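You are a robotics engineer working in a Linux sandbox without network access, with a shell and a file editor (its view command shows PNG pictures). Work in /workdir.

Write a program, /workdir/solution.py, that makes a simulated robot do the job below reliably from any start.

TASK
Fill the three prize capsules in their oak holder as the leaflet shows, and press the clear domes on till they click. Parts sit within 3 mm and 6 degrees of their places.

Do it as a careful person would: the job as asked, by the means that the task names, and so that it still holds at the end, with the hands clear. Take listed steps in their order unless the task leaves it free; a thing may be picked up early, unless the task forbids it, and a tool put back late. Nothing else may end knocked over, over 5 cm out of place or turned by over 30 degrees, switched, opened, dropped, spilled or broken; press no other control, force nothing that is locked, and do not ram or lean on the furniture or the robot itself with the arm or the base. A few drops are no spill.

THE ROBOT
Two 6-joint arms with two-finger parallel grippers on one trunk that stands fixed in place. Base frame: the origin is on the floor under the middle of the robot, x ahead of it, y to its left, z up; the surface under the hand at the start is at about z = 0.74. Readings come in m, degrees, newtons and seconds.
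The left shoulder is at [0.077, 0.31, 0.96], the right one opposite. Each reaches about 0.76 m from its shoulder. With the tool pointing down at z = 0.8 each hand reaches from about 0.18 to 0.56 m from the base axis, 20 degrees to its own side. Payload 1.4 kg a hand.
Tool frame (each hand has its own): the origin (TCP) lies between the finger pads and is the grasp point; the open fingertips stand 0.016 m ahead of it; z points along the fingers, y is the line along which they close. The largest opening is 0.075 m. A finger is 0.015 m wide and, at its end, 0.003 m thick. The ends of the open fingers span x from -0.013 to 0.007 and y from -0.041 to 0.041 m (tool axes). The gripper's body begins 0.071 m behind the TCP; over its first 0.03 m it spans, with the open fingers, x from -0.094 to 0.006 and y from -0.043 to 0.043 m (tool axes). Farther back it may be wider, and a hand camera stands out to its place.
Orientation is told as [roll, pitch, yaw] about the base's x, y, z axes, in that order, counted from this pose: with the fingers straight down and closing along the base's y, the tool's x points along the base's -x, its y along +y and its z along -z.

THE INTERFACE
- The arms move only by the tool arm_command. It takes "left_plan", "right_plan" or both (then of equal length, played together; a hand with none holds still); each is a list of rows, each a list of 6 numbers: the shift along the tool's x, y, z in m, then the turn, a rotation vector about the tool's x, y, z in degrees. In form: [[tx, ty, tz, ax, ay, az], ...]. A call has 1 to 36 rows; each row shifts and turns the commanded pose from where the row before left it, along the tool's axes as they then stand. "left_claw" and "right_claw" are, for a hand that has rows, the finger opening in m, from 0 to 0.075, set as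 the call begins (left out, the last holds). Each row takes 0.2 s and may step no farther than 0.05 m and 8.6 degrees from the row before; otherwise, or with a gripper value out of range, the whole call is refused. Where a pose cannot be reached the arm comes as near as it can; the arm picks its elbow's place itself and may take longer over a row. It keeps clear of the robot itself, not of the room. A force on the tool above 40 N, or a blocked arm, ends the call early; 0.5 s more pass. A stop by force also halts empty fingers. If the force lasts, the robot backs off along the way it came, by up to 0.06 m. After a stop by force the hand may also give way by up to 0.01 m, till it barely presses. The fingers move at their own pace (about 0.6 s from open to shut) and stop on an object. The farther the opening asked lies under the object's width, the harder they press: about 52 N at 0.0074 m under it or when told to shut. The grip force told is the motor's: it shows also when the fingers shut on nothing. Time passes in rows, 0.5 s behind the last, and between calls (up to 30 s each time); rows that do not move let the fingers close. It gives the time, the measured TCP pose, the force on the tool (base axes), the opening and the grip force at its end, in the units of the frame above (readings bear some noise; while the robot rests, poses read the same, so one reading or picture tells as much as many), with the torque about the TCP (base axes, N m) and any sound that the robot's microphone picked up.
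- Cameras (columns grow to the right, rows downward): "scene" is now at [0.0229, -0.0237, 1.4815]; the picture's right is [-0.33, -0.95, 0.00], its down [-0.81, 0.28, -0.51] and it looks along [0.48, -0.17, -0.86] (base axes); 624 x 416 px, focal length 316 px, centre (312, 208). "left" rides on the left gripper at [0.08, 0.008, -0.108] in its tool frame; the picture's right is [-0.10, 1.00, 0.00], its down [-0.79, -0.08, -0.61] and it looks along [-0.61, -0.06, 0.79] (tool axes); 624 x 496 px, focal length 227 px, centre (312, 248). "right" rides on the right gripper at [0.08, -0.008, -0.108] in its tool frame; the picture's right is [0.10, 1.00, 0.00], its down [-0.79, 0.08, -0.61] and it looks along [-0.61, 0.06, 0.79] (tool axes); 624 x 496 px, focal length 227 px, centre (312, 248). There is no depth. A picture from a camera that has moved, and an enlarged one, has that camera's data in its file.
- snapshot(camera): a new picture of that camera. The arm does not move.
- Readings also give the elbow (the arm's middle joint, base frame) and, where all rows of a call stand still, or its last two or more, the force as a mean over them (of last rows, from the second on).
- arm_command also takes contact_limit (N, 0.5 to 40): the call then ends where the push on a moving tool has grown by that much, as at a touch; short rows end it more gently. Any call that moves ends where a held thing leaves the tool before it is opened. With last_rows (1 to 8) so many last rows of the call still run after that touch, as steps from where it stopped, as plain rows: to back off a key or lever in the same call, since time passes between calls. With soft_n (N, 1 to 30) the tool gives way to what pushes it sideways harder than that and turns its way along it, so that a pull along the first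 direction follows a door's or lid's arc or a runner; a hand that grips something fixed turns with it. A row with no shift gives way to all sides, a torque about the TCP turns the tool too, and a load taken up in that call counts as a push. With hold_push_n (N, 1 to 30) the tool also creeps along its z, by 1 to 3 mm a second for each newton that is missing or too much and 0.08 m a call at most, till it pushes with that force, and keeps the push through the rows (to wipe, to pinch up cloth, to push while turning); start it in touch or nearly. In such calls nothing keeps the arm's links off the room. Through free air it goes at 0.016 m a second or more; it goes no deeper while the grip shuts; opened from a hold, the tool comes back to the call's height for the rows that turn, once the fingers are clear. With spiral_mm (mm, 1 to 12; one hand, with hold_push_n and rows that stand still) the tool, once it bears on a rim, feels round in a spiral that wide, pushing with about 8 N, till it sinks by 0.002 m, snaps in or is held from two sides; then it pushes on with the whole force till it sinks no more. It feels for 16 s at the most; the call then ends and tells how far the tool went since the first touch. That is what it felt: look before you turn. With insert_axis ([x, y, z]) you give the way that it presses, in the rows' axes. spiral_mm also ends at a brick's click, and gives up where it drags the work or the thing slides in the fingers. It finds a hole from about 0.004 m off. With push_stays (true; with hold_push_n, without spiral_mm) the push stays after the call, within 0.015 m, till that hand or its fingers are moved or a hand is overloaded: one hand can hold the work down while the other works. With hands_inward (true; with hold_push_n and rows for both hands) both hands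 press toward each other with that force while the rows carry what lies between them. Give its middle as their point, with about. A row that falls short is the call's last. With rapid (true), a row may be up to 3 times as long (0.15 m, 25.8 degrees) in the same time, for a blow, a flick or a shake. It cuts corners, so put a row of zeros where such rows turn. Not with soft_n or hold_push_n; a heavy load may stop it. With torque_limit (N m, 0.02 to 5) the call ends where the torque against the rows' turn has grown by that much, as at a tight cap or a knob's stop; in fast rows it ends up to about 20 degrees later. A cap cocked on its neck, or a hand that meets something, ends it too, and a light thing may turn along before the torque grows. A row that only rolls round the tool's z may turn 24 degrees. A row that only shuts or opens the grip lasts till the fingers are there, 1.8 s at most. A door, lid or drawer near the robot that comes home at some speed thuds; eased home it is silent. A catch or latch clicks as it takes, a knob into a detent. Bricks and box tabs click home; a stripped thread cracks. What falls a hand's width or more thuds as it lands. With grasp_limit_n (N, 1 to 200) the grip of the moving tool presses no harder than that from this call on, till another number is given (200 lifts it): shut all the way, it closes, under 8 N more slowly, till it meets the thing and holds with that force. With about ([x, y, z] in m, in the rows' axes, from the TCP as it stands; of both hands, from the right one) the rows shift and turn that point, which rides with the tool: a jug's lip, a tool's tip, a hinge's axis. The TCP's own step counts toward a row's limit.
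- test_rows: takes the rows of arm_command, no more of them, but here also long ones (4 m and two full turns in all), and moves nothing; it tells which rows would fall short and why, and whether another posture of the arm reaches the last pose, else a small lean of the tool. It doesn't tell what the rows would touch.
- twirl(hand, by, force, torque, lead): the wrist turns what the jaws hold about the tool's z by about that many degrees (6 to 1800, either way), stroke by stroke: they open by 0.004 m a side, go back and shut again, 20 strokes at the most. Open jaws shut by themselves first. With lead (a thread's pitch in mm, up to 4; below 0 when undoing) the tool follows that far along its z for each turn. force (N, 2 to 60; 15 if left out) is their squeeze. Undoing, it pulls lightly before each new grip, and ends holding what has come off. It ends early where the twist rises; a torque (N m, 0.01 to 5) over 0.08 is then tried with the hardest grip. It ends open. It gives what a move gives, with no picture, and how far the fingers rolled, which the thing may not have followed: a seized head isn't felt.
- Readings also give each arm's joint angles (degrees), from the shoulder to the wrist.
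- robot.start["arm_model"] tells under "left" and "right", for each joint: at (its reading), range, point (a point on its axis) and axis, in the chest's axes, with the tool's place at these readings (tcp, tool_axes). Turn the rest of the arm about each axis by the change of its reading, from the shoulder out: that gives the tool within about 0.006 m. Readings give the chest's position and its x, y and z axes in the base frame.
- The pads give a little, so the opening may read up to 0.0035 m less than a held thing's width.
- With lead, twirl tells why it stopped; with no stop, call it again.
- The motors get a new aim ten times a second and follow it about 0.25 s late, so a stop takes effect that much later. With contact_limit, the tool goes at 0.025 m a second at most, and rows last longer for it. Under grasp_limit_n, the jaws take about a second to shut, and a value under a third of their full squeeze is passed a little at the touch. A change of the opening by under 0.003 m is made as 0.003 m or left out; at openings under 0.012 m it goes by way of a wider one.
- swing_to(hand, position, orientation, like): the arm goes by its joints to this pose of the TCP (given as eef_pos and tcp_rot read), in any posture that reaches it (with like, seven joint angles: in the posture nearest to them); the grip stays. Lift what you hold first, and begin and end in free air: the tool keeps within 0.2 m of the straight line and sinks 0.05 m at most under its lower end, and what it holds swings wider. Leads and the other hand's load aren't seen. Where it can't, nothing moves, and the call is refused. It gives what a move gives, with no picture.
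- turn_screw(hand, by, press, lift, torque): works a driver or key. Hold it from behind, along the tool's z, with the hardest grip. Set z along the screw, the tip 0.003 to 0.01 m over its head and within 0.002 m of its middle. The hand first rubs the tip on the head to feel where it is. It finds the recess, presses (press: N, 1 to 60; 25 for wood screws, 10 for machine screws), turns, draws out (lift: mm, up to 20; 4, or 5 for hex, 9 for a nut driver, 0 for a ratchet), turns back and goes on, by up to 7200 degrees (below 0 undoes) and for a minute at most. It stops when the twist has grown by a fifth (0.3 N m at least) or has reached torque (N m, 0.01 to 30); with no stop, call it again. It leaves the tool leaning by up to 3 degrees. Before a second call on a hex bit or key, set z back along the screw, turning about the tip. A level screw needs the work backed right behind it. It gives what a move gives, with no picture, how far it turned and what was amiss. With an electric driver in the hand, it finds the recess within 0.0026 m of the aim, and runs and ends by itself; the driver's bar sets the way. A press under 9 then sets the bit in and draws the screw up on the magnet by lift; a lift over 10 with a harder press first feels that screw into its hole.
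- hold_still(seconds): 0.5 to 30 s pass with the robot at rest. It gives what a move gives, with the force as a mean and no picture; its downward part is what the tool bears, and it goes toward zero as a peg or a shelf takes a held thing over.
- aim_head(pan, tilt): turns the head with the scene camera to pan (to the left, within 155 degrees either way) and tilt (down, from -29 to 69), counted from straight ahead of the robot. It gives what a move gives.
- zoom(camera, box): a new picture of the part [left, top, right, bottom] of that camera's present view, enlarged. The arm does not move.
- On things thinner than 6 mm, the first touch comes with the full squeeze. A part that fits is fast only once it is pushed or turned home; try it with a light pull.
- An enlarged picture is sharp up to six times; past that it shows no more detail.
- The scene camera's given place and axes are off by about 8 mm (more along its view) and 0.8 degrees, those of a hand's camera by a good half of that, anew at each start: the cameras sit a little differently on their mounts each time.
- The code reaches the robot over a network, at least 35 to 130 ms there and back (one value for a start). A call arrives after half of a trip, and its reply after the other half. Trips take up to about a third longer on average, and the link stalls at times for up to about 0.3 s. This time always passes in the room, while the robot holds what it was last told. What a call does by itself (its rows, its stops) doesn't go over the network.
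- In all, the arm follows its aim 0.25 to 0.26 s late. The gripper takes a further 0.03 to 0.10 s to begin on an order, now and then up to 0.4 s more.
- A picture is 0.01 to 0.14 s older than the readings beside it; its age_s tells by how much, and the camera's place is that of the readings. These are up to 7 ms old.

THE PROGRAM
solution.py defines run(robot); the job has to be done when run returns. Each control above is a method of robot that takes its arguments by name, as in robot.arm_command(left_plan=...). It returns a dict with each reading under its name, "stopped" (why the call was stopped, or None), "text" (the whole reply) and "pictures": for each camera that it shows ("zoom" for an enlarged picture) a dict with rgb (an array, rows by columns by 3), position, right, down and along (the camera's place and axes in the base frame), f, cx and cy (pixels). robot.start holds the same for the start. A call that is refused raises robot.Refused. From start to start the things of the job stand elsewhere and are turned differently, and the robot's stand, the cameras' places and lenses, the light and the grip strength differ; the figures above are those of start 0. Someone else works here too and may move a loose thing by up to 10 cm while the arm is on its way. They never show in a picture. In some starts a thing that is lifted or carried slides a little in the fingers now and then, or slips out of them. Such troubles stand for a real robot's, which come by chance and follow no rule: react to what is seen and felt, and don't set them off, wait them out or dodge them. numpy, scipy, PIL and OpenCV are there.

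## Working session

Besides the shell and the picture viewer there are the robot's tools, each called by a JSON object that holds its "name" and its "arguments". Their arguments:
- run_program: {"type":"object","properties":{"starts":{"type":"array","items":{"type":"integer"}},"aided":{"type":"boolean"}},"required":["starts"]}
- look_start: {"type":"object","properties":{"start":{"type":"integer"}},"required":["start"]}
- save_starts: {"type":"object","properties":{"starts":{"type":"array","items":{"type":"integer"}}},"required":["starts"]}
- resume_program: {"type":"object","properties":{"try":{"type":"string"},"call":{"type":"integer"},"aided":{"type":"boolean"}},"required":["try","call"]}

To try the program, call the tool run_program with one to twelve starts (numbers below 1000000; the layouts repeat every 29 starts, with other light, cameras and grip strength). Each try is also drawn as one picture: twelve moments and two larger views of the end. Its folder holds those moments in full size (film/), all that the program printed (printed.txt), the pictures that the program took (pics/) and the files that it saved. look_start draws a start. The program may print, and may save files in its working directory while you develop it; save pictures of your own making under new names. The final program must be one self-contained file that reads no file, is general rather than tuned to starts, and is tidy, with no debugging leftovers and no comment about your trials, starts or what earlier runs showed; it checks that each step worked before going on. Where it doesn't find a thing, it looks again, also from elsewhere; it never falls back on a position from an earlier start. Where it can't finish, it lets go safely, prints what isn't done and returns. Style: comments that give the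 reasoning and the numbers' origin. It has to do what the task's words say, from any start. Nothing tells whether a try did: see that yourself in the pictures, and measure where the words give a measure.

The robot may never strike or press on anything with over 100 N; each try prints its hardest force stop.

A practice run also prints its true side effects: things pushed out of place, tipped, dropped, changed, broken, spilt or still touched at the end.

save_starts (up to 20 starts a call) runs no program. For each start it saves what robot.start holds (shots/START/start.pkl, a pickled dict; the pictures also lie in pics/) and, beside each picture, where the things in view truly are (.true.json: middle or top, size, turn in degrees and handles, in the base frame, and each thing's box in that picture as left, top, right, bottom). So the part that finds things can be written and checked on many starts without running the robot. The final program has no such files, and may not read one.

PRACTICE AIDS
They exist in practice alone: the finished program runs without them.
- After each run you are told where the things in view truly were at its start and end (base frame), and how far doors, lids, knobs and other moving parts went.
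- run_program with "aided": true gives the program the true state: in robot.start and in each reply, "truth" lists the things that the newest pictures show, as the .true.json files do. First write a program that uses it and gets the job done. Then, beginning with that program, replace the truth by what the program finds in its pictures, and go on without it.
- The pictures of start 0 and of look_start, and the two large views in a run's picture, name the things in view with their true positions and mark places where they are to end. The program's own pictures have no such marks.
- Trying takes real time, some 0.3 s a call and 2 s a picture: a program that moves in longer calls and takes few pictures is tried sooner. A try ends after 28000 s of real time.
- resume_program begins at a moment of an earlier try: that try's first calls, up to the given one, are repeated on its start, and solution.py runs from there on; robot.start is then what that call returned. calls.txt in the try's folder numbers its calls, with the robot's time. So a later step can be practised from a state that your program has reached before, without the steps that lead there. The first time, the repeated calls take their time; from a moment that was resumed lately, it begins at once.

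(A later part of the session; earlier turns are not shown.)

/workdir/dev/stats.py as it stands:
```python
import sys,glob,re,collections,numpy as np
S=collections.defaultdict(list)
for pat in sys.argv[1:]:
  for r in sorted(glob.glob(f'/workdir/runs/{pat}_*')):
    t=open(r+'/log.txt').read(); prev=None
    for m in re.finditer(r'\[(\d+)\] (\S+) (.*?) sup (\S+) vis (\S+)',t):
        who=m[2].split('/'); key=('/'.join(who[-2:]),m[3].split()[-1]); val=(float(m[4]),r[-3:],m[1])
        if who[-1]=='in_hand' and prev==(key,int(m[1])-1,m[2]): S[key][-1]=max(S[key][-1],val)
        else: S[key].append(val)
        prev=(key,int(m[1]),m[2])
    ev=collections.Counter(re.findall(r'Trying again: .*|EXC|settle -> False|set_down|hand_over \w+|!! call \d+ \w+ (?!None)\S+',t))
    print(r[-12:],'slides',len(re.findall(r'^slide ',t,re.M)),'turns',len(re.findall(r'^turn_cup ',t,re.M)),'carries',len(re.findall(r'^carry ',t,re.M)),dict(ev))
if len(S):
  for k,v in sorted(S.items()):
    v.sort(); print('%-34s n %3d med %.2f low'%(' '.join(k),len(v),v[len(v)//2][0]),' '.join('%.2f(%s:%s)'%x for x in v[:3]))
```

{"name": "run_program", "arguments": {"starts": [123,126,127,128,129,130,131,132,133,134]}}

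```text
start 123: the program ran to its end; ended at 1597 s after 836 calls; force stops 0; side effects: none; picture: runs/069_start123/film.png
truly, at the start (base frame, m): capsule cup middle [0.52, 0.079, 0.754], turned 38.0 degrees; puffy star charm middle [0.505, -0.241, 0.746], turned 42.0 degrees; capsule cup middle [0.599, -0.001, 0.754], turned 79.0 degrees; puffy heart charm middle [0.516, 0.159, 0.746], turned 115.0 degrees; capsule cup middle [0.321, 0.107, 0.754], turned 57.0 degrees; puffy flower charm middle [0.381, -0.13, 0.746], turned -40.0 degrees; capsule dome middle [0.612, -0.192, 0.754], turned 140.0 degrees; capsule dome middle [0.605, -0.296, 0.754], turned 110.0 degrees; capsule dome middle [0.402, -0.403, 0.754], turned 71.0 degrees; puffy butterfly charm middle [0.551, -0.06, 0.746], turned -78.0 degrees; dispenser tube middle [0.505, 0.345, 0.781], turned -90.0 degrees; gumball bead middle [0.425, 0.395, 0.764], turned -90.0 degrees
truly, at the end (base frame, m): capsule cup middle [0.461, 0.045, 0.765], turned -34.0 degrees; puffy star charm middle [0.462, 0.046, 0.76], turned -91.0 degrees; capsule cup middle [0.46, -0.03, 0.765], turned 32.0 degrees; puffy heart charm middle [0.459, -0.03, 0.76], turned -90.0 degrees; capsule cup middle [0.459, -0.104, 0.765], turned 30.0 degrees; puffy flower charm middle [0.458, -0.104, 0.76], turned -93.0 degrees; capsule dome middle [0.46, -0.03, 0.787], turned 167.0 degrees; capsule dome middle [0.459, -0.104, 0.787], turned 133.0 degrees; capsule dome middle [0.461, 0.045, 0.787], turned 128.0 degrees; gumball bead middle [0.425, 0.495, 0.764], turned -90.0 degrees; gumball bead middle [0.425, 0.445, 0.764], turned -90.0 degrees; bead rest middle [0.425, 0.445, 0.747], turned -90.0 degrees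; gumball bead middle [0.425, 0.395, 0.764], turned -90.0 degrees; catch cup middle [0.505, 0.495, 0.749], turned -90.0 degrees; dispenser lid middle [0.505, 0.42, 0.746], turned -90.0 degrees; dispenser tube middle [0.505, 0.345, 0.781], turned -90.0 degrees
Done: three capsules filled and clicked shut.
END calls 836 t 1596.9 cpu 124

start 126: the program ran to its end; ended at 1534 s after 841 calls; force stops 0; side effects: none; picture: runs/069_start126/film.png
truly, at the start (base frame, m): capsule cup middle [0.578, 0.283, 0.754], turned -81.0 degrees; puffy star charm middle [0.36, 0.31, 0.746], turned -13.0 degrees; capsule cup middle [0.651, -0.001, 0.754], turned -21.0 degrees; puffy heart charm middle [0.669, 0.188, 0.746], turned 7.0 degrees; capsule cup middle [0.542, 0.387, 0.754], turned -171.0 degrees; puffy flower charm middle [0.382, 0.16, 0.746], turned -77.0 degrees; capsule dome middle [0.432, -0.133, 0.754], turned -168.0 degrees; capsule dome middle [0.511, -0.073, 0.754], turned 86.0 degrees; capsule dome middle [0.578, -0.104, 0.754], turned 74.0 degrees; puffy butterfly charm middle [0.601, 0.09, 0.746], turned -78.0 degrees; dispenser tube middle [0.555, 0.495, 0.781], turned -90.0 degrees; gumball bead middle [0.475, 0.545, 0.764], turned -90.0 degrees
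truly, at the end (base frame, m): capsule cup middle [0.51, 0.194, 0.765], turned -90.0 degrees; puffy star charm middle [0.51, 0.195, 0.76], turned -88.0 degrees; capsule cup middle [0.511, 0.12, 0.765], turned -16.0 degrees; puffy heart charm middle [0.51, 0.12, 0.76], turned -90.0 degrees; capsule cup middle [0.511, 0.045, 0.765], turned 152.0 degrees; puffy flower charm middle [0.511, 0.045, 0.76], turned -90.0 degrees; capsule dome middle [0.51, 0.194, 0.787], turned -133.0 degrees; capsule dome middle [0.511, 0.12, 0.787], turned 115.0 degrees; capsule dome middle [0.511, 0.045, 0.787], turned 90.0 degrees; gumball bead middle [0.475, 0.545, 0.764], turned -90.0 degrees; gumball bead middle [0.475, 0.595, 0.764], turned -90.0 degrees; bead rest middle [0.475, 0.595, 0.747], turned -90.0 degrees; gumball bead middle [0.475, 0.645, 0.764], turned -90.0 degrees; dispenser tube middle [0.555, 0.495, 0.781], turned -90.0 degrees; dispenser lid middle [0.555, 0.57, 0.746], turned -90.0 degrees; catch cup middle [0.555, 0.645, 0.749], turned -90.0 degrees
Done: three capsules filled and clicked shut.
END calls 841 t 1534.0 cpu 142

start 127: the program ran to its end; ended at 1490 s after 828 calls; force stops 0; side effects: none; picture: runs/069_start127/film.png
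truly, at the start (base frame, m): capsule cup middle [0.562, 0.152, 0.754], turned -134.0 degrees; puffy star charm middle [0.602, -0.361, 0.746], turned -51.0 degrees; capsule cup middle [0.325, -0.101, 0.754], turned -96.0 degrees; puffy heart charm middle [0.498, -0.336, 0.746], turned -135.0 degrees; capsule cup middle [0.579, 0.276, 0.754], turned -173.0 degrees; puffy flower charm middle [0.52, 0.07, 0.746], turned 125.0 degrees; capsule dome middle [0.59, 0.052, 0.754], turned -109.0 degrees; capsule dome middle [0.594, -0.424, 0.754], turned -154.0 degrees; capsule dome middle [0.455, -0.266, 0.754], turned 16.0 degrees; dispenser tube middle [0.505, 0.295, 0.781], turned -90.0 degrees; gumball bead middle [0.425, 0.345, 0.764], turned -90.0 degrees; gumball bead middle [0.425, 0.395, 0.764], turned -90.0 degrees; bead rest middle [0.425, 0.395, 0.747], turned -90.0 degrees; dispenser lid middle [0.505, 0.37, 0.746], turned -90.0 degrees; puffy butterfly charm middle [0.551, -0.11, 0.746], turned -78.0 degrees; gumball bead middle [0.425, 0.445, 0.764], turned -90.0 degrees
truly, at the end (base frame, m): capsule cup middle [0.459, -0.005, 0.765], turned -151.0 degrees; puffy star charm middle [0.46, -0.005, 0.76], turned -92.0 degrees; capsule cup middle [0.459, -0.08, 0.765], turned -85.0 degrees; puffy heart charm middle [0.46, -0.08, 0.76], turned -88.0 degrees; capsule cup middle [0.459, -0.154, 0.765], turned -121.0 degrees; puffy flower charm middle [0.459, -0.154, 0.76], turned -90.0 degrees; capsule dome middle [0.459, -0.154, 0.787], turned -134.0 degrees; capsule dome middle [0.459, -0.08, 0.787], turned -122.0 degrees; capsule dome middle [0.459, -0.005, 0.787], turned 50.0 degrees; gumball bead middle [0.425, 0.445, 0.764], turned -90.0 degrees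; gumball bead middle [0.425, 0.395, 0.764], turned -90.0 degrees; bead rest middle [0.425, 0.395, 0.747], turned -90.0 degrees; gumball bead middle [0.425, 0.345, 0.764], turned -90.0 degrees; catch cup middle [0.505, 0.445, 0.749], turned -90.0 degrees; dispenser lid middle [0.505, 0.37, 0.746], turned -90.0 degrees; dispenser tube middle [0.505, 0.295, 0.781], turned -90.0 degrees
Done: three capsules filled and clicked shut.
END calls 828 t 1489.9 cpu 144

start 128: the program ran to its end; ended at 1160 s after 646 calls; force stops 0; side effects: none; picture: runs/069_start128/film.png
truly, at the start (base frame, m): capsule cup middle [0.362, 0.244, 0.754], turned 158.0 degrees; puffy star charm middle [0.604, 0.201, 0.746], turned 33.0 degrees; capsule cup middle [0.488, 0.372, 0.754], turned 136.0 degrees; puffy heart charm middle [0.338, 0.153, 0.746], turned -129.0 degrees; capsule cup middle [0.481, 0.217, 0.754], turned 25.0 degrees; puffy flower charm middle [0.433, -0.091, 0.746], turned -163.0 degrees; capsule dome middle [0.56, -0.168, 0.754], turned 73.0 degrees; capsule dome middle [0.416, -0.163, 0.754], turned 134.0 degrees; capsule dome middle [0.379, 0.011, 0.754], turned -108.0 degrees; gumball bead middle [0.425, 0.495, 0.764], turned -90.0 degrees; gumball bead middle [0.425, 0.545, 0.764], turned -90.0 degrees; bead rest middle [0.425, 0.545, 0.747], turned -90.0 degrees; dispenser lid middle [0.505, 0.52, 0.746], turned -90.0 degrees; gumball bead middle [0.425, 0.595, 0.764], turned -90.0 degrees; puffy butterfly charm middle [0.551, 0.04, 0.746], turned -78.0 degrees; catch cup middle [0.505, 0.595, 0.749], turned -90.0 degrees
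truly, at the end (base frame, m): capsule cup middle [0.46, 0.144, 0.765], turned 122.0 degrees; puffy star charm middle [0.462, 0.145, 0.76], turned -90.0 degrees; capsule cup middle [0.459, 0.07, 0.765], turned 125.0 degrees; puffy heart charm middle [0.459, 0.07, 0.76], turned -90.0 degrees; capsule cup middle [0.46, -0.005, 0.765], turned 77.0 degrees; puffy flower charm middle [0.46, -0.005, 0.76], turned -89.0 degrees; capsule dome middle [0.459, 0.07, 0.787], turned 101.0 degrees; capsule dome middle [0.46, -0.005, 0.787], turned 147.0 degrees; capsule dome middle [0.46, 0.144, 0.787], turned -89.0 degrees; gumball bead middle [0.425, 0.495, 0.764], turned -90.0 degrees; gumball bead middle [0.425, 0.545, 0.764], turned -90.0 degrees; gumball bead middle [0.425, 0.595, 0.764], turned -90.0 degrees; bead rest middle [0.425, 0.545, 0.747], turned -90.0 degrees; dispenser tube middle [0.505, 0.445, 0.781], turned -90.0 degrees; dispenser lid middle [0.505, 0.52, 0.746], turned -90.0 degrees; catch cup middle [0.505, 0.595, 0.749], turned -90.0 degrees
Done: three capsules filled and clicked shut.
END calls 646 t 1160.0 cpu 113

start 129: the program ran to its end; ended at 1434 s after 782 calls; force stops 0; side effects: none; picture: runs/069_start129/film.png
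truly, at the start (base frame, m): capsule cup middle [0.566, 0.268, 0.754], turned -31.0 degrees; puffy star charm middle [0.618, -0.218, 0.746], turned 157.0 degrees; capsule cup middle [0.392, -0.051, 0.754], turned 28.0 degrees; puffy heart charm middle [0.305, 0.09, 0.746], turned 148.0 degrees; capsule cup middle [0.648, -0.121, 0.754], turned -158.0 degrees; puffy flower charm middle [0.569, 0.201, 0.746], turned 75.0 degrees; capsule dome middle [0.547, -0.28, 0.754], turned -29.0 degrees; capsule dome middle [0.392, -0.366, 0.754], turned 64.0 degrees; capsule dome middle [0.342, -0.196, 0.754], turned -14.0 degrees; puffy butterfly charm middle [0.551, -0.06, 0.746], turned -78.0 degrees; dispenser tube middle [0.505, 0.345, 0.781], turned -90.0 degrees; gumball bead middle [0.425, 0.395, 0.764], turned -90.0 degrees; gumball bead middle [0.425, 0.445, 0.764], turned -90.0 degrees; bead rest middle [0.425, 0.445, 0.747], turned -90.0 degrees; dispenser lid middle [0.505, 0.42, 0.746], turned -90.0 degrees
truly, at the end (base frame, m): capsule cup middle [0.461, 0.045, 0.765], turned -49.0 degrees; capsule cup middle [0.46, -0.03, 0.765], turned 77.0 degrees; puffy heart charm middle [0.46, -0.029, 0.76], turned -90.0 degrees; capsule cup middle [0.459, -0.105, 0.765], turned 125.0 degrees; puffy flower charm middle [0.46, -0.105, 0.76], turned -90.0 degrees; capsule dome middle [0.461, 0.045, 0.787], turned 23.0 degrees; capsule dome middle [0.46, -0.03, 0.787], turned 111.0 degrees; capsule dome middle [0.459, -0.105, 0.787], turned -27.0 degrees; gumball bead middle [0.425, 0.495, 0.764], turned -90.0 degrees; gumball bead middle [0.425, 0.445, 0.764], turned -90.0 degrees; bead rest middle [0.425, 0.445, 0.747], turned -90.0 degrees; gumball bead middle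 [0.425, 0.395, 0.764], turned -90.0 degrees; catch cup middle [0.505, 0.495, 0.749], turned -90.0 degrees; dispenser lid middle [0.505, 0.42, 0.746], turned -90.0 degrees; dispenser tube middle [0.505, 0.345, 0.781], turned -90.0 degrees
Done: three capsules filled and clicked shut.
END calls 782 t 1434.4 cpu 121

start 130: the program ran to its end; ended at 1324 s after 732 calls; force stops 0; side effects: none; picture: runs/069_start130/film.png
truly, at the start (base frame, m): capsule cup middle [0.418, 0.196, 0.754], turned -124.0 degrees; puffy star charm middle [0.607, -0.213, 0.746], turned 108.0 degrees; capsule cup middle [0.384, 0.095, 0.754], turned 171.0 degrees; puffy heart charm middle [0.523, 0.068, 0.746], turned -78.0 degrees; capsule cup middle [0.379, -0.069, 0.754], turned -128.0 degrees; puffy flower charm middle [0.512, -0.155, 0.746], turned 105.0 degrees; capsule dome middle [0.53, 0.004, 0.754], turned 60.0 degrees; capsule dome middle [0.576, -0.362, 0.754], turned 84.0 degrees; capsule dome middle [0.4, -0.194, 0.754], turned -169.0 degrees; puffy butterfly charm middle [0.551, -0.11, 0.746], turned -78.0 degrees; dispenser tube middle [0.505, 0.295, 0.781], turned -90.0 degrees; gumball bead middle [0.425, 0.345, 0.764], turned -90.0 degrees; gumball bead middle [0.425, 0.395, 0.764], turned -90.0 degrees; bead rest middle [0.425, 0.395, 0.747], turned -90.0 degrees; dispenser lid middle [0.505, 0.37, 0.746], turned -90.0 degrees; gumball bead middle [0.425, 0.445, 0.764], turned -90.0 degrees
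truly, at the end (base frame, m): capsule cup middle [0.46, -0.005, 0.765], turned -76.0 degrees; puffy star charm middle [0.462, -0.005, 0.76], turned -89.0 degrees; capsule cup middle [0.461, -0.079, 0.765], turned 148.0 degrees; puffy heart charm middle [0.461, -0.079, 0.76], turned -90.0 degrees; capsule cup middle [0.46, -0.155, 0.765], turned 93.0 degrees; puffy flower charm middle [0.46, -0.154, 0.76], turned -90.0 degrees; capsule dome middle [0.46, -0.155, 0.787], turned 60.0 degrees; capsule dome middle [0.46, -0.005, 0.787], turned 128.0 degrees; capsule dome middle [0.461, -0.079, 0.787], turned -149.0 degrees; gumball bead middle [0.425, 0.445, 0.764], turned -90.0 degrees; gumball bead middle [0.425, 0.395, 0.764], turned -90.0 degrees; bead rest middle [0.425, 0.395, 0.747], turned -90.0 degrees; gumball bead middle [0.425, 0.345, 0.764], turned -90.0 degrees; catch cup middle [0.505, 0.445, 0.749], turned -90.0 degrees; dispenser lid middle [0.505, 0.37, 0.746], turned -90.0 degrees; dispenser tube middle [0.505, 0.295, 0.781], turned -90.0 degrees
Done: three capsules filled and clicked shut.
END calls 732 t 1324.2 cpu 125

start 131: the program ran to its end; ended at 1489 s after 784 calls; force stops 0; side effects: none; picture: runs/069_start131/film.png
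truly, at the start (base frame, m): capsule cup middle [0.576, 0.329, 0.754], turned -6.0 degrees; puffy star charm middle [0.589, -0.329, 0.746], turned -97.0 degrees; capsule cup middle [0.442, -0.022, 0.754], turned 67.0 degrees; puffy heart charm middle [0.63, 0.157, 0.746], turned 94.0 degrees; capsule cup middle [0.527, 0.241, 0.754], turned -115.0 degrees; puffy flower charm middle [0.622, 0.107, 0.746], turned 170.0 degrees; capsule dome middle [0.561, 0.162, 0.754], turned 164.0 degrees; capsule dome middle [0.603, -0.22, 0.754], turned 160.0 degrees; capsule dome middle [0.51, -0.132, 0.754], turned -20.0 degrees; dispenser tube middle [0.555, 0.395, 0.781], turned -90.0 degrees; gumball bead middle [0.475, 0.445, 0.764], turned -90.0 degrees; gumball bead middle [0.475, 0.495, 0.764], turned -90.0 degrees; bead rest middle [0.475, 0.495, 0.747], turned -90.0 degrees; dispenser lid middle [0.555, 0.47, 0.746], turned -90.0 degrees; gumball bead middle [0.475, 0.545, 0.764], turned -90.0 degrees
truly, at the end (base frame, m): capsule cup middle [0.51, 0.094, 0.765], turned -56.0 degrees; puffy star charm middle [0.511, 0.094, 0.76], turned -89.0 degrees; capsule cup middle [0.51, 0.02, 0.765], turned -170.0 degrees; puffy heart charm middle [0.51, 0.02, 0.76], turned -89.0 degrees; capsule cup middle [0.51, -0.055, 0.765], turned -62.0 degrees; puffy flower charm middle [0.51, -0.055, 0.76], turned -90.0 degrees; capsule dome middle [0.51, 0.094, 0.787], turned 137.0 degrees; capsule dome middle [0.51, 0.02, 0.787], turned -167.0 degrees; capsule dome middle [0.51, -0.055, 0.787], turned -81.0 degrees; gumball bead middle [0.475, 0.545, 0.764], turned -90.0 degrees; gumball bead middle [0.475, 0.495, 0.764], turned -90.0 degrees; gumball bead middle [0.475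, 0.445, 0.764], turned -90.0 degrees; bead rest middle [0.475, 0.495, 0.747], turned -90.0 degrees; dispenser tube middle [0.555, 0.395, 0.781], turned -90.0 degrees; catch cup middle [0.555, 0.545, 0.749], turned -90.0 degrees; dispenser lid middle [0.555, 0.47, 0.746], turned -90.0 degrees
Done: three capsules filled and clicked shut.
END calls 784 t 1488.8 cpu 144

start 132: the program ran to its end; ended at 1255 s after 688 calls; force stops 0; side effects: none; picture: runs/069_start132/film.png
truly, at the start (base frame, m): capsule cup middle [0.289, 0.154, 0.754], turned 98.0 degrees; puffy star charm middle [0.588, -0.201, 0.746], turned -142.0 degrees; capsule cup middle [0.456, 0.245, 0.754], turned -107.0 degrees; puffy heart charm middle [0.404, 0.1, 0.746], turned 19.0 degrees; capsule cup middle [0.535, 0.235, 0.754], turned -140.0 degrees; puffy flower charm middle [0.573, 0.141, 0.746], turned 50.0 degrees; capsule dome middle [0.555, -0.112, 0.754], turned 96.0 degrees; capsule dome middle [0.621, 0.078, 0.754], turned -62.0 degrees; capsule dome middle [0.382, -0.232, 0.754], turned 73.0 degrees; dispenser tube middle [0.505, 0.395, 0.781], turned -90.0 degrees; gumball bead middle [0.425, 0.445, 0.764], turned -90.0 degrees; gumball bead middle [0.425, 0.495, 0.764], turned -90.0 degrees; bead rest middle [0.425, 0.495, 0.747], turned -90.0 degrees; dispenser lid middle [0.505, 0.47, 0.746], turned -90.0 degrees; gumball bead middle [0.425, 0.545, 0.764], turned -90.0 degrees; puffy butterfly charm middle [0.551, -0.01, 0.746], turned -78.0 degrees
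truly, at the end (base frame, m): capsule cup middle [0.46, 0.096, 0.765], turned 66.0 degrees; puffy star charm middle [0.46, 0.096, 0.76], turned -89.0 degrees; capsule cup middle [0.46, 0.021, 0.765], turned -139.0 degrees; puffy heart charm middle [0.461, 0.021, 0.76], turned -90.0 degrees; capsule cup middle [0.46, -0.055, 0.765], turned 162.0 degrees; puffy flower charm middle [0.46, -0.054, 0.76], turned -91.0 degrees; capsule dome middle [0.46, 0.096, 0.787], turned 119.0 degrees; capsule dome middle [0.46, -0.055, 0.787], turned -80.0 degrees; capsule dome middle [0.46, 0.021, 0.787], turned 99.0 degrees; gumball bead middle [0.425, 0.545, 0.764], turned -90.0 degrees; gumball bead middle [0.425, 0.495, 0.764], turned -90.0 degrees; gumball bead middle [0.425, 0.445, 0.764], turned -90.0 degrees; bead rest middle [0.425, 0.495, 0.747], turned -90.0 degrees; dispenser tube middle [0.505, 0.395, 0.781], turned -90.0 degrees; catch cup middle [0.505, 0.545, 0.749], turned -90.0 degrees; dispenser lid middle [0.505, 0.47, 0.746], turned -90.0 degrees
Done: three capsules filled and clicked shut.
END calls 688 t 1255.4 cpu 130

start 133: the program ran to its end; ended at 1741 s after 928 calls; force stops 0; side effects: none; picture: runs/069_start133/film.png
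truly, at the start (base frame, m): capsule cup middle [0.56, 0.232, 0.754], turned -35.0 degrees; puffy star charm middle [0.639, -0.153, 0.746], turned -128.0 degrees; capsule cup middle [0.433, 0.169, 0.754], turned 47.0 degrees; puffy heart charm middle [0.628, 0.11, 0.746], turned 164.0 degrees; capsule cup middle [0.469, 0.297, 0.754], turned -47.0 degrees; puffy flower charm middle [0.563, 0.082, 0.746], turned -107.0 degrees; capsule dome middle [0.439, -0.148, 0.754], turned -76.0 degrees; capsule dome middle [0.513, -0.135, 0.754], turned 109.0 degrees; capsule dome middle [0.617, -0.306, 0.754], turned 154.0 degrees; puffy butterfly charm middle [0.601, -0.01, 0.746], turned -78.0 degrees; dispenser tube middle [0.555, 0.395, 0.781], turned -90.0 degrees; gumball bead middle [0.475, 0.445, 0.764], turned -90.0 degrees
truly, at the end (base frame, m): capsule cup middle [0.511, 0.095, 0.765], turned -54.0 degrees; capsule cup middle [0.51, 0.02, 0.765], turned 50.0 degrees; puffy heart charm middle [0.51, 0.021, 0.76], turned -89.0 degrees; capsule cup middle [0.51, -0.055, 0.765], turned -112.0 degrees; puffy flower charm middle [0.511, -0.053, 0.76], turned -90.0 degrees; capsule dome middle [0.511, 0.095, 0.787], turned -51.0 degrees; capsule dome middle [0.51, -0.055, 0.787], turned 67.0 degrees; capsule dome middle [0.51, 0.02, 0.787], turned -169.0 degrees; gumball bead middle [0.475, 0.545, 0.764], turned -90.0 degrees; gumball bead middle [0.475, 0.495, 0.764], turned -90.0 degrees; gumball bead middle [0.475, 0.445, 0.764], turned -90.0 degrees; bead rest middle [0.475, 0.495, 0.747], turned -90.0 degrees; dispenser tube middle [0.555, 0.395, 0.781], turned -90.0 degrees; catch cup middle [0.555, 0.545, 0.749], turned -90.0 degrees; dispenser lid middle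 [0.555, 0.47, 0.746], turned -90.0 degrees
Done: three capsules filled and clicked shut.
END calls 928 t 1741.2 cpu 155

start 134: the program ran to its end; ended at 1301 s after 711 calls; force stops 0; side effects: none; picture: runs/069_start134/film.png
truly, at the start (base frame, m): capsule cup middle [0.594, 0.215, 0.754], turned 18.0 degrees; puffy star charm middle [0.35, -0.204, 0.746], turned 96.0 degrees; capsule cup middle [0.538, -0.132, 0.754], turned -162.0 degrees; puffy heart charm middle [0.515, -0.063, 0.746], turned -146.0 degrees; capsule cup middle [0.497, 0.167, 0.754], turned 11.0 degrees; puffy flower charm middle [0.605, 0.051, 0.746], turned 122.0 degrees; capsule dome middle [0.543, 0.076, 0.754], turned 97.0 degrees; capsule dome middle [0.386, -0.01, 0.754], turned 148.0 degrees; capsule dome middle [0.454, -0.222, 0.754], turned 142.0 degrees; dispenser tube middle [0.505, 0.395, 0.781], turned -90.0 degrees; gumball bead middle [0.425, 0.445, 0.764], turned -90.0 degrees; gumball bead middle [0.425, 0.495, 0.764], turned -90.0 degrees; puffy butterfly charm middle [0.551, -0.01, 0.746], turned -78.0 degrees; bead rest middle [0.425, 0.495, 0.747], turned -90.0 degrees; dispenser lid middle [0.505, 0.47, 0.746], turned -90.0 degrees; gumball bead middle [0.425, 0.545, 0.764], turned -90.0 degrees
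truly, at the end (base frame, m): capsule cup middle [0.461, 0.095, 0.765], turned 52.0 degrees; puffy star charm middle [0.462, 0.095, 0.76], turned -92.0 degrees; capsule cup middle [0.46, 0.021, 0.765], turned -141.0 degrees; puffy heart charm middle [0.459, 0.02, 0.76], turned -91.0 degrees; capsule cup middle [0.46, -0.054, 0.765], turned 45.0 degrees; puffy flower charm middle [0.46, -0.054, 0.76], turned -90.0 degrees; capsule dome middle [0.46, -0.054, 0.787], turned 82.0 degrees; capsule dome middle [0.461, 0.095, 0.787], turned 157.0 degrees; capsule dome middle [0.46, 0.021, 0.787], turned 171.0 degrees; gumball bead middle [0.425, 0.545, 0.764], turned -90.0 degrees; gumball bead middle [0.425, 0.495, 0.764], turned -90.0 degrees; gumball bead middle [0.425, 0.445, 0.764], turned -90.0 degrees; bead rest middle [0.425, 0.495, 0.747], turned -90.0 degrees; dispenser tube middle [0.505, 0.395, 0.781], turned -90.0 degrees; catch cup middle [0.505, 0.545, 0.749], turned -90.0 degrees; dispenser lid middle [0.505, 0.47, 0.746], turned -90.0 degrees
Done: three capsules filled and clicked shut.
END calls 711 t 1301.2 cpu 128
```

```bash
cd /workdir && export OMP_NUM_THREADS=1 OPENBLAS_NUM_THREADS=1 && python3 dev/stats.py 069; cat dev/build.sh; ls; wc -l src/*.py
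```

```text
069_start123 slides 4 turns 10 carries 9 {}
069_start126 slides 14 turns 2 carries 9 {}
069_start127 slides 11 turns 2 carries 9 {'settle -> False': 1}
069_start128 slides 4 turns 2 carries 9 {}
069_start129 slides 9 turns 4 carries 9 {}
069_start130 slides 6 turns 3 carries 9 {}
069_start131 slides 6 turns 5 carries 9 {}
069_start132 slides 5 turns 3 carries 9 {}
069_start133 slides 14 turns 3 carries 11 {"Trying again: the blue cup isn't where the head saw it": 1, 'set_down': 1}
069_start134 slides 4 turns 4 carries 9 {'settle -> False': 1}
<genexpr>/aim holder               n  10 med 0.99 low 0.98(128:0) 0.98(129:0) 0.98(132:0)
calibrate/calibrate holder         n 100 med 1.00 low 0.95(131:6) 0.96(123:9) 0.96(127:10)
calibrate/see_fingers fingertips   n  20 med 0.98 low 0.84(123:1) 0.95(123:7) 0.95(127:1)
fit_dome/sight dome                n  60 med 0.71 low 0.56(127:168) 0.56(127:186) 0.62(127:150)
g/close_up flower                  n  21 med 0.93 low 0.79(127:105) 0.80(126:114) 0.80(127:15)
g/close_up heart                   n  20 med 0.90 low 0.73(123:14) 0.76(123:97) 0.81(130:75)
g/close_up star                    n  20 med 0.97 low 0.91(131:13) 0.94(130:13) 0.94(130:44)
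held/in_hand cup                   n  30 med 0.91 low 0.83(130:35) 0.87(126:18) 0.88(128:18)
held/in_hand dome                  n  30 med 0.74 low 0.35(132:153) 0.39(127:180) 0.46(126:172)
held/in_hand flower                n  11 med 0.95 low 0.89(134:84) 0.93(123:128) 0.93(130:96)
held/in_hand heart                 n  10 med 0.91 low 0.85(131:72) 0.88(128:71) 0.89(130:77)
held/in_hand star                  n  10 med 0.92 low 0.89(129:44) 0.90(128:48) 0.91(123:46)
hover/see_holder holder            n 145 med 0.99 low 0.85(123:82) 0.86(123:58) 0.87(123:74)
hover/sight cup                    n  30 med 0.87 low 0.30(133:37) 0.72(123:17) 0.76(126:28)
hover/sight dome                   n  30 med 0.65 low 0.60(130:125) 0.60(131:151) 0.61(128:131)
hover/sight flower                 n  11 med 0.91 low 0.79(129:105) 0.80(123:127) 0.87(127:106)
hover/sight heart                  n  10 med 0.89 low 0.80(123:98) 0.84(131:70) 0.87(129:78)
hover/sight star                   n  10 med 0.90 low 0.85(127:42) 0.87(133:49) 0.88(129:43)
in_place/sight cup                 n 123 med 0.91 low 0.21(128:34) 0.21(130:32) 0.22(123:34)
line_up/in_hand dome               n  30 med 0.82 low 0.46(132:159) 0.47(127:184) 0.52(126:176)
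line_up/in_hand flower             n  10 med 0.97 low 0.84(130:98) 0.87(134:88) 0.95(128:96)
line_up/in_hand heart              n  10 med 0.91 low 0.90(130:81) 0.91(126:85) 0.91(128:75)
line_up/in_hand star               n  10 med 0.93 low 0.86(127:45) 0.90(130:48) 0.91(123:48)
put_charm/see_holder holder        n  30 med 1.00 low 0.79(126:51) 0.90(133:115) 0.97(128:74)
put_cup/in_hand cup                n  32 med 0.90 low 0.85(126:22) 0.85(131:33) 0.86(130:39)
put_cup/see_holder holder          n  30 med 0.97 low 0.80(129:28) 0.84(134:28) 0.85(123:37)
put_cup/sight holder               n  32 med 0.86 low 0.71(128:25) 0.76(133:23) 0.76(134:21)
put_dome/see_holder holder         n  30 med 1.00 low 0.94(133:166) 0.94(134:124) 0.95(128:118)
see_cup/sight cup                  n 237 med 0.95 low 0.71(129:52) 0.74(129:56) 0.75(129:60)
set_right/sight cup                n   2 med 0.58 low 0.30(133:39) 0.58(123:19)
set_right/sight dome               n  29 med 0.40 low 0.30(123:176) 0.30(127:177) 0.30(132:152)
set_right/sight_on_side cup        n   2 med 0.64 low 0.36(133:38) 0.64(123:18)
top_view/see_holder holder         n 206 med 1.00 low 0.92(126:121) 0.97(128:63) 0.97(130:136)
#!/bin/bash
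# usage: dev/build.sh [extra files]
cd /workdir; cat src/[a-z]_*.py "$@" > solution.py; python3 -c "import ast;ast.parse(open('solution.py').read())"
dev
mont.py
pics
runs
shots
solution.py
src
start0
t1.py
t10.py
t11.py
t12.py
t13.py
t14.py
t15.py
t16.py
t17.py
t18.py
t19.py
t2.py
t20.py
t21.py
t22.py
t23.py
t24.py
t25.py
t26.py
t27.py
t28.py
t29.py
t3.py
t30.py
t31.py
t32.py
t33.py
t34.py
t35.py
t36.py
t37.py
t38.py
t39.py
t4.py
t40.py
t41.py
t42.py
t43.py
t44.py
t45.py
t46.py
t47.py
t48.py
t49.py
t5.py
t50.py
t51.py
t52.py
t53.py
t54.py
t55.py
t56.py
t57.py
t58.py
t59.py
t6.py
t60.py
t61.py
t62.py
t63.py
t64.py
t65.py
t66.py
t67.py
t68.py
t69.py
t7.py
t70.py
t71.py
t72.py
t73.py
t74.py
t75.py
t76.py
t77.py
t78.py
t79.py
t8.py
t9.py
tab.py
tmp
   107 src/a_base.py
   146 src/b_shapes.py
   396 src/c_vision.py
   389 src/d_arm.py
   228 src/e_table.py
   194 src/f_plan.py
   648 src/g_job.py
  2108 total
```

```bash
cd /workdir && dev/build.sh && wc solution.py && grep -n "open(\|import \|print(" solution.py && cp solution.py tmp/final_v7.py
```

```text
  2108  13965 107124 solution.py
8:import copy
9:from collections import namedtuple
10:from itertools import combinations, product
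12:import cv2
13:import numpy as np
14:from scipy.ndimage import maximum_filter1d
15:from scipy.optimize import least_squares
16:from scipy.spatial import ConvexHull
17:from scipy.spatial.transform import Rotation
854:    def open(self, width):
1542:    arm.open(opening)
1748:        empty.open(plan.opening)
2086:                print("Trying again:", trouble)
2093:                arm.open(arm.width + 10 * MM)
2108:    print("Not done: %s." % "; ".join(job.faults) if job.faults else "Done: three capsules filled and clicked shut.")
```

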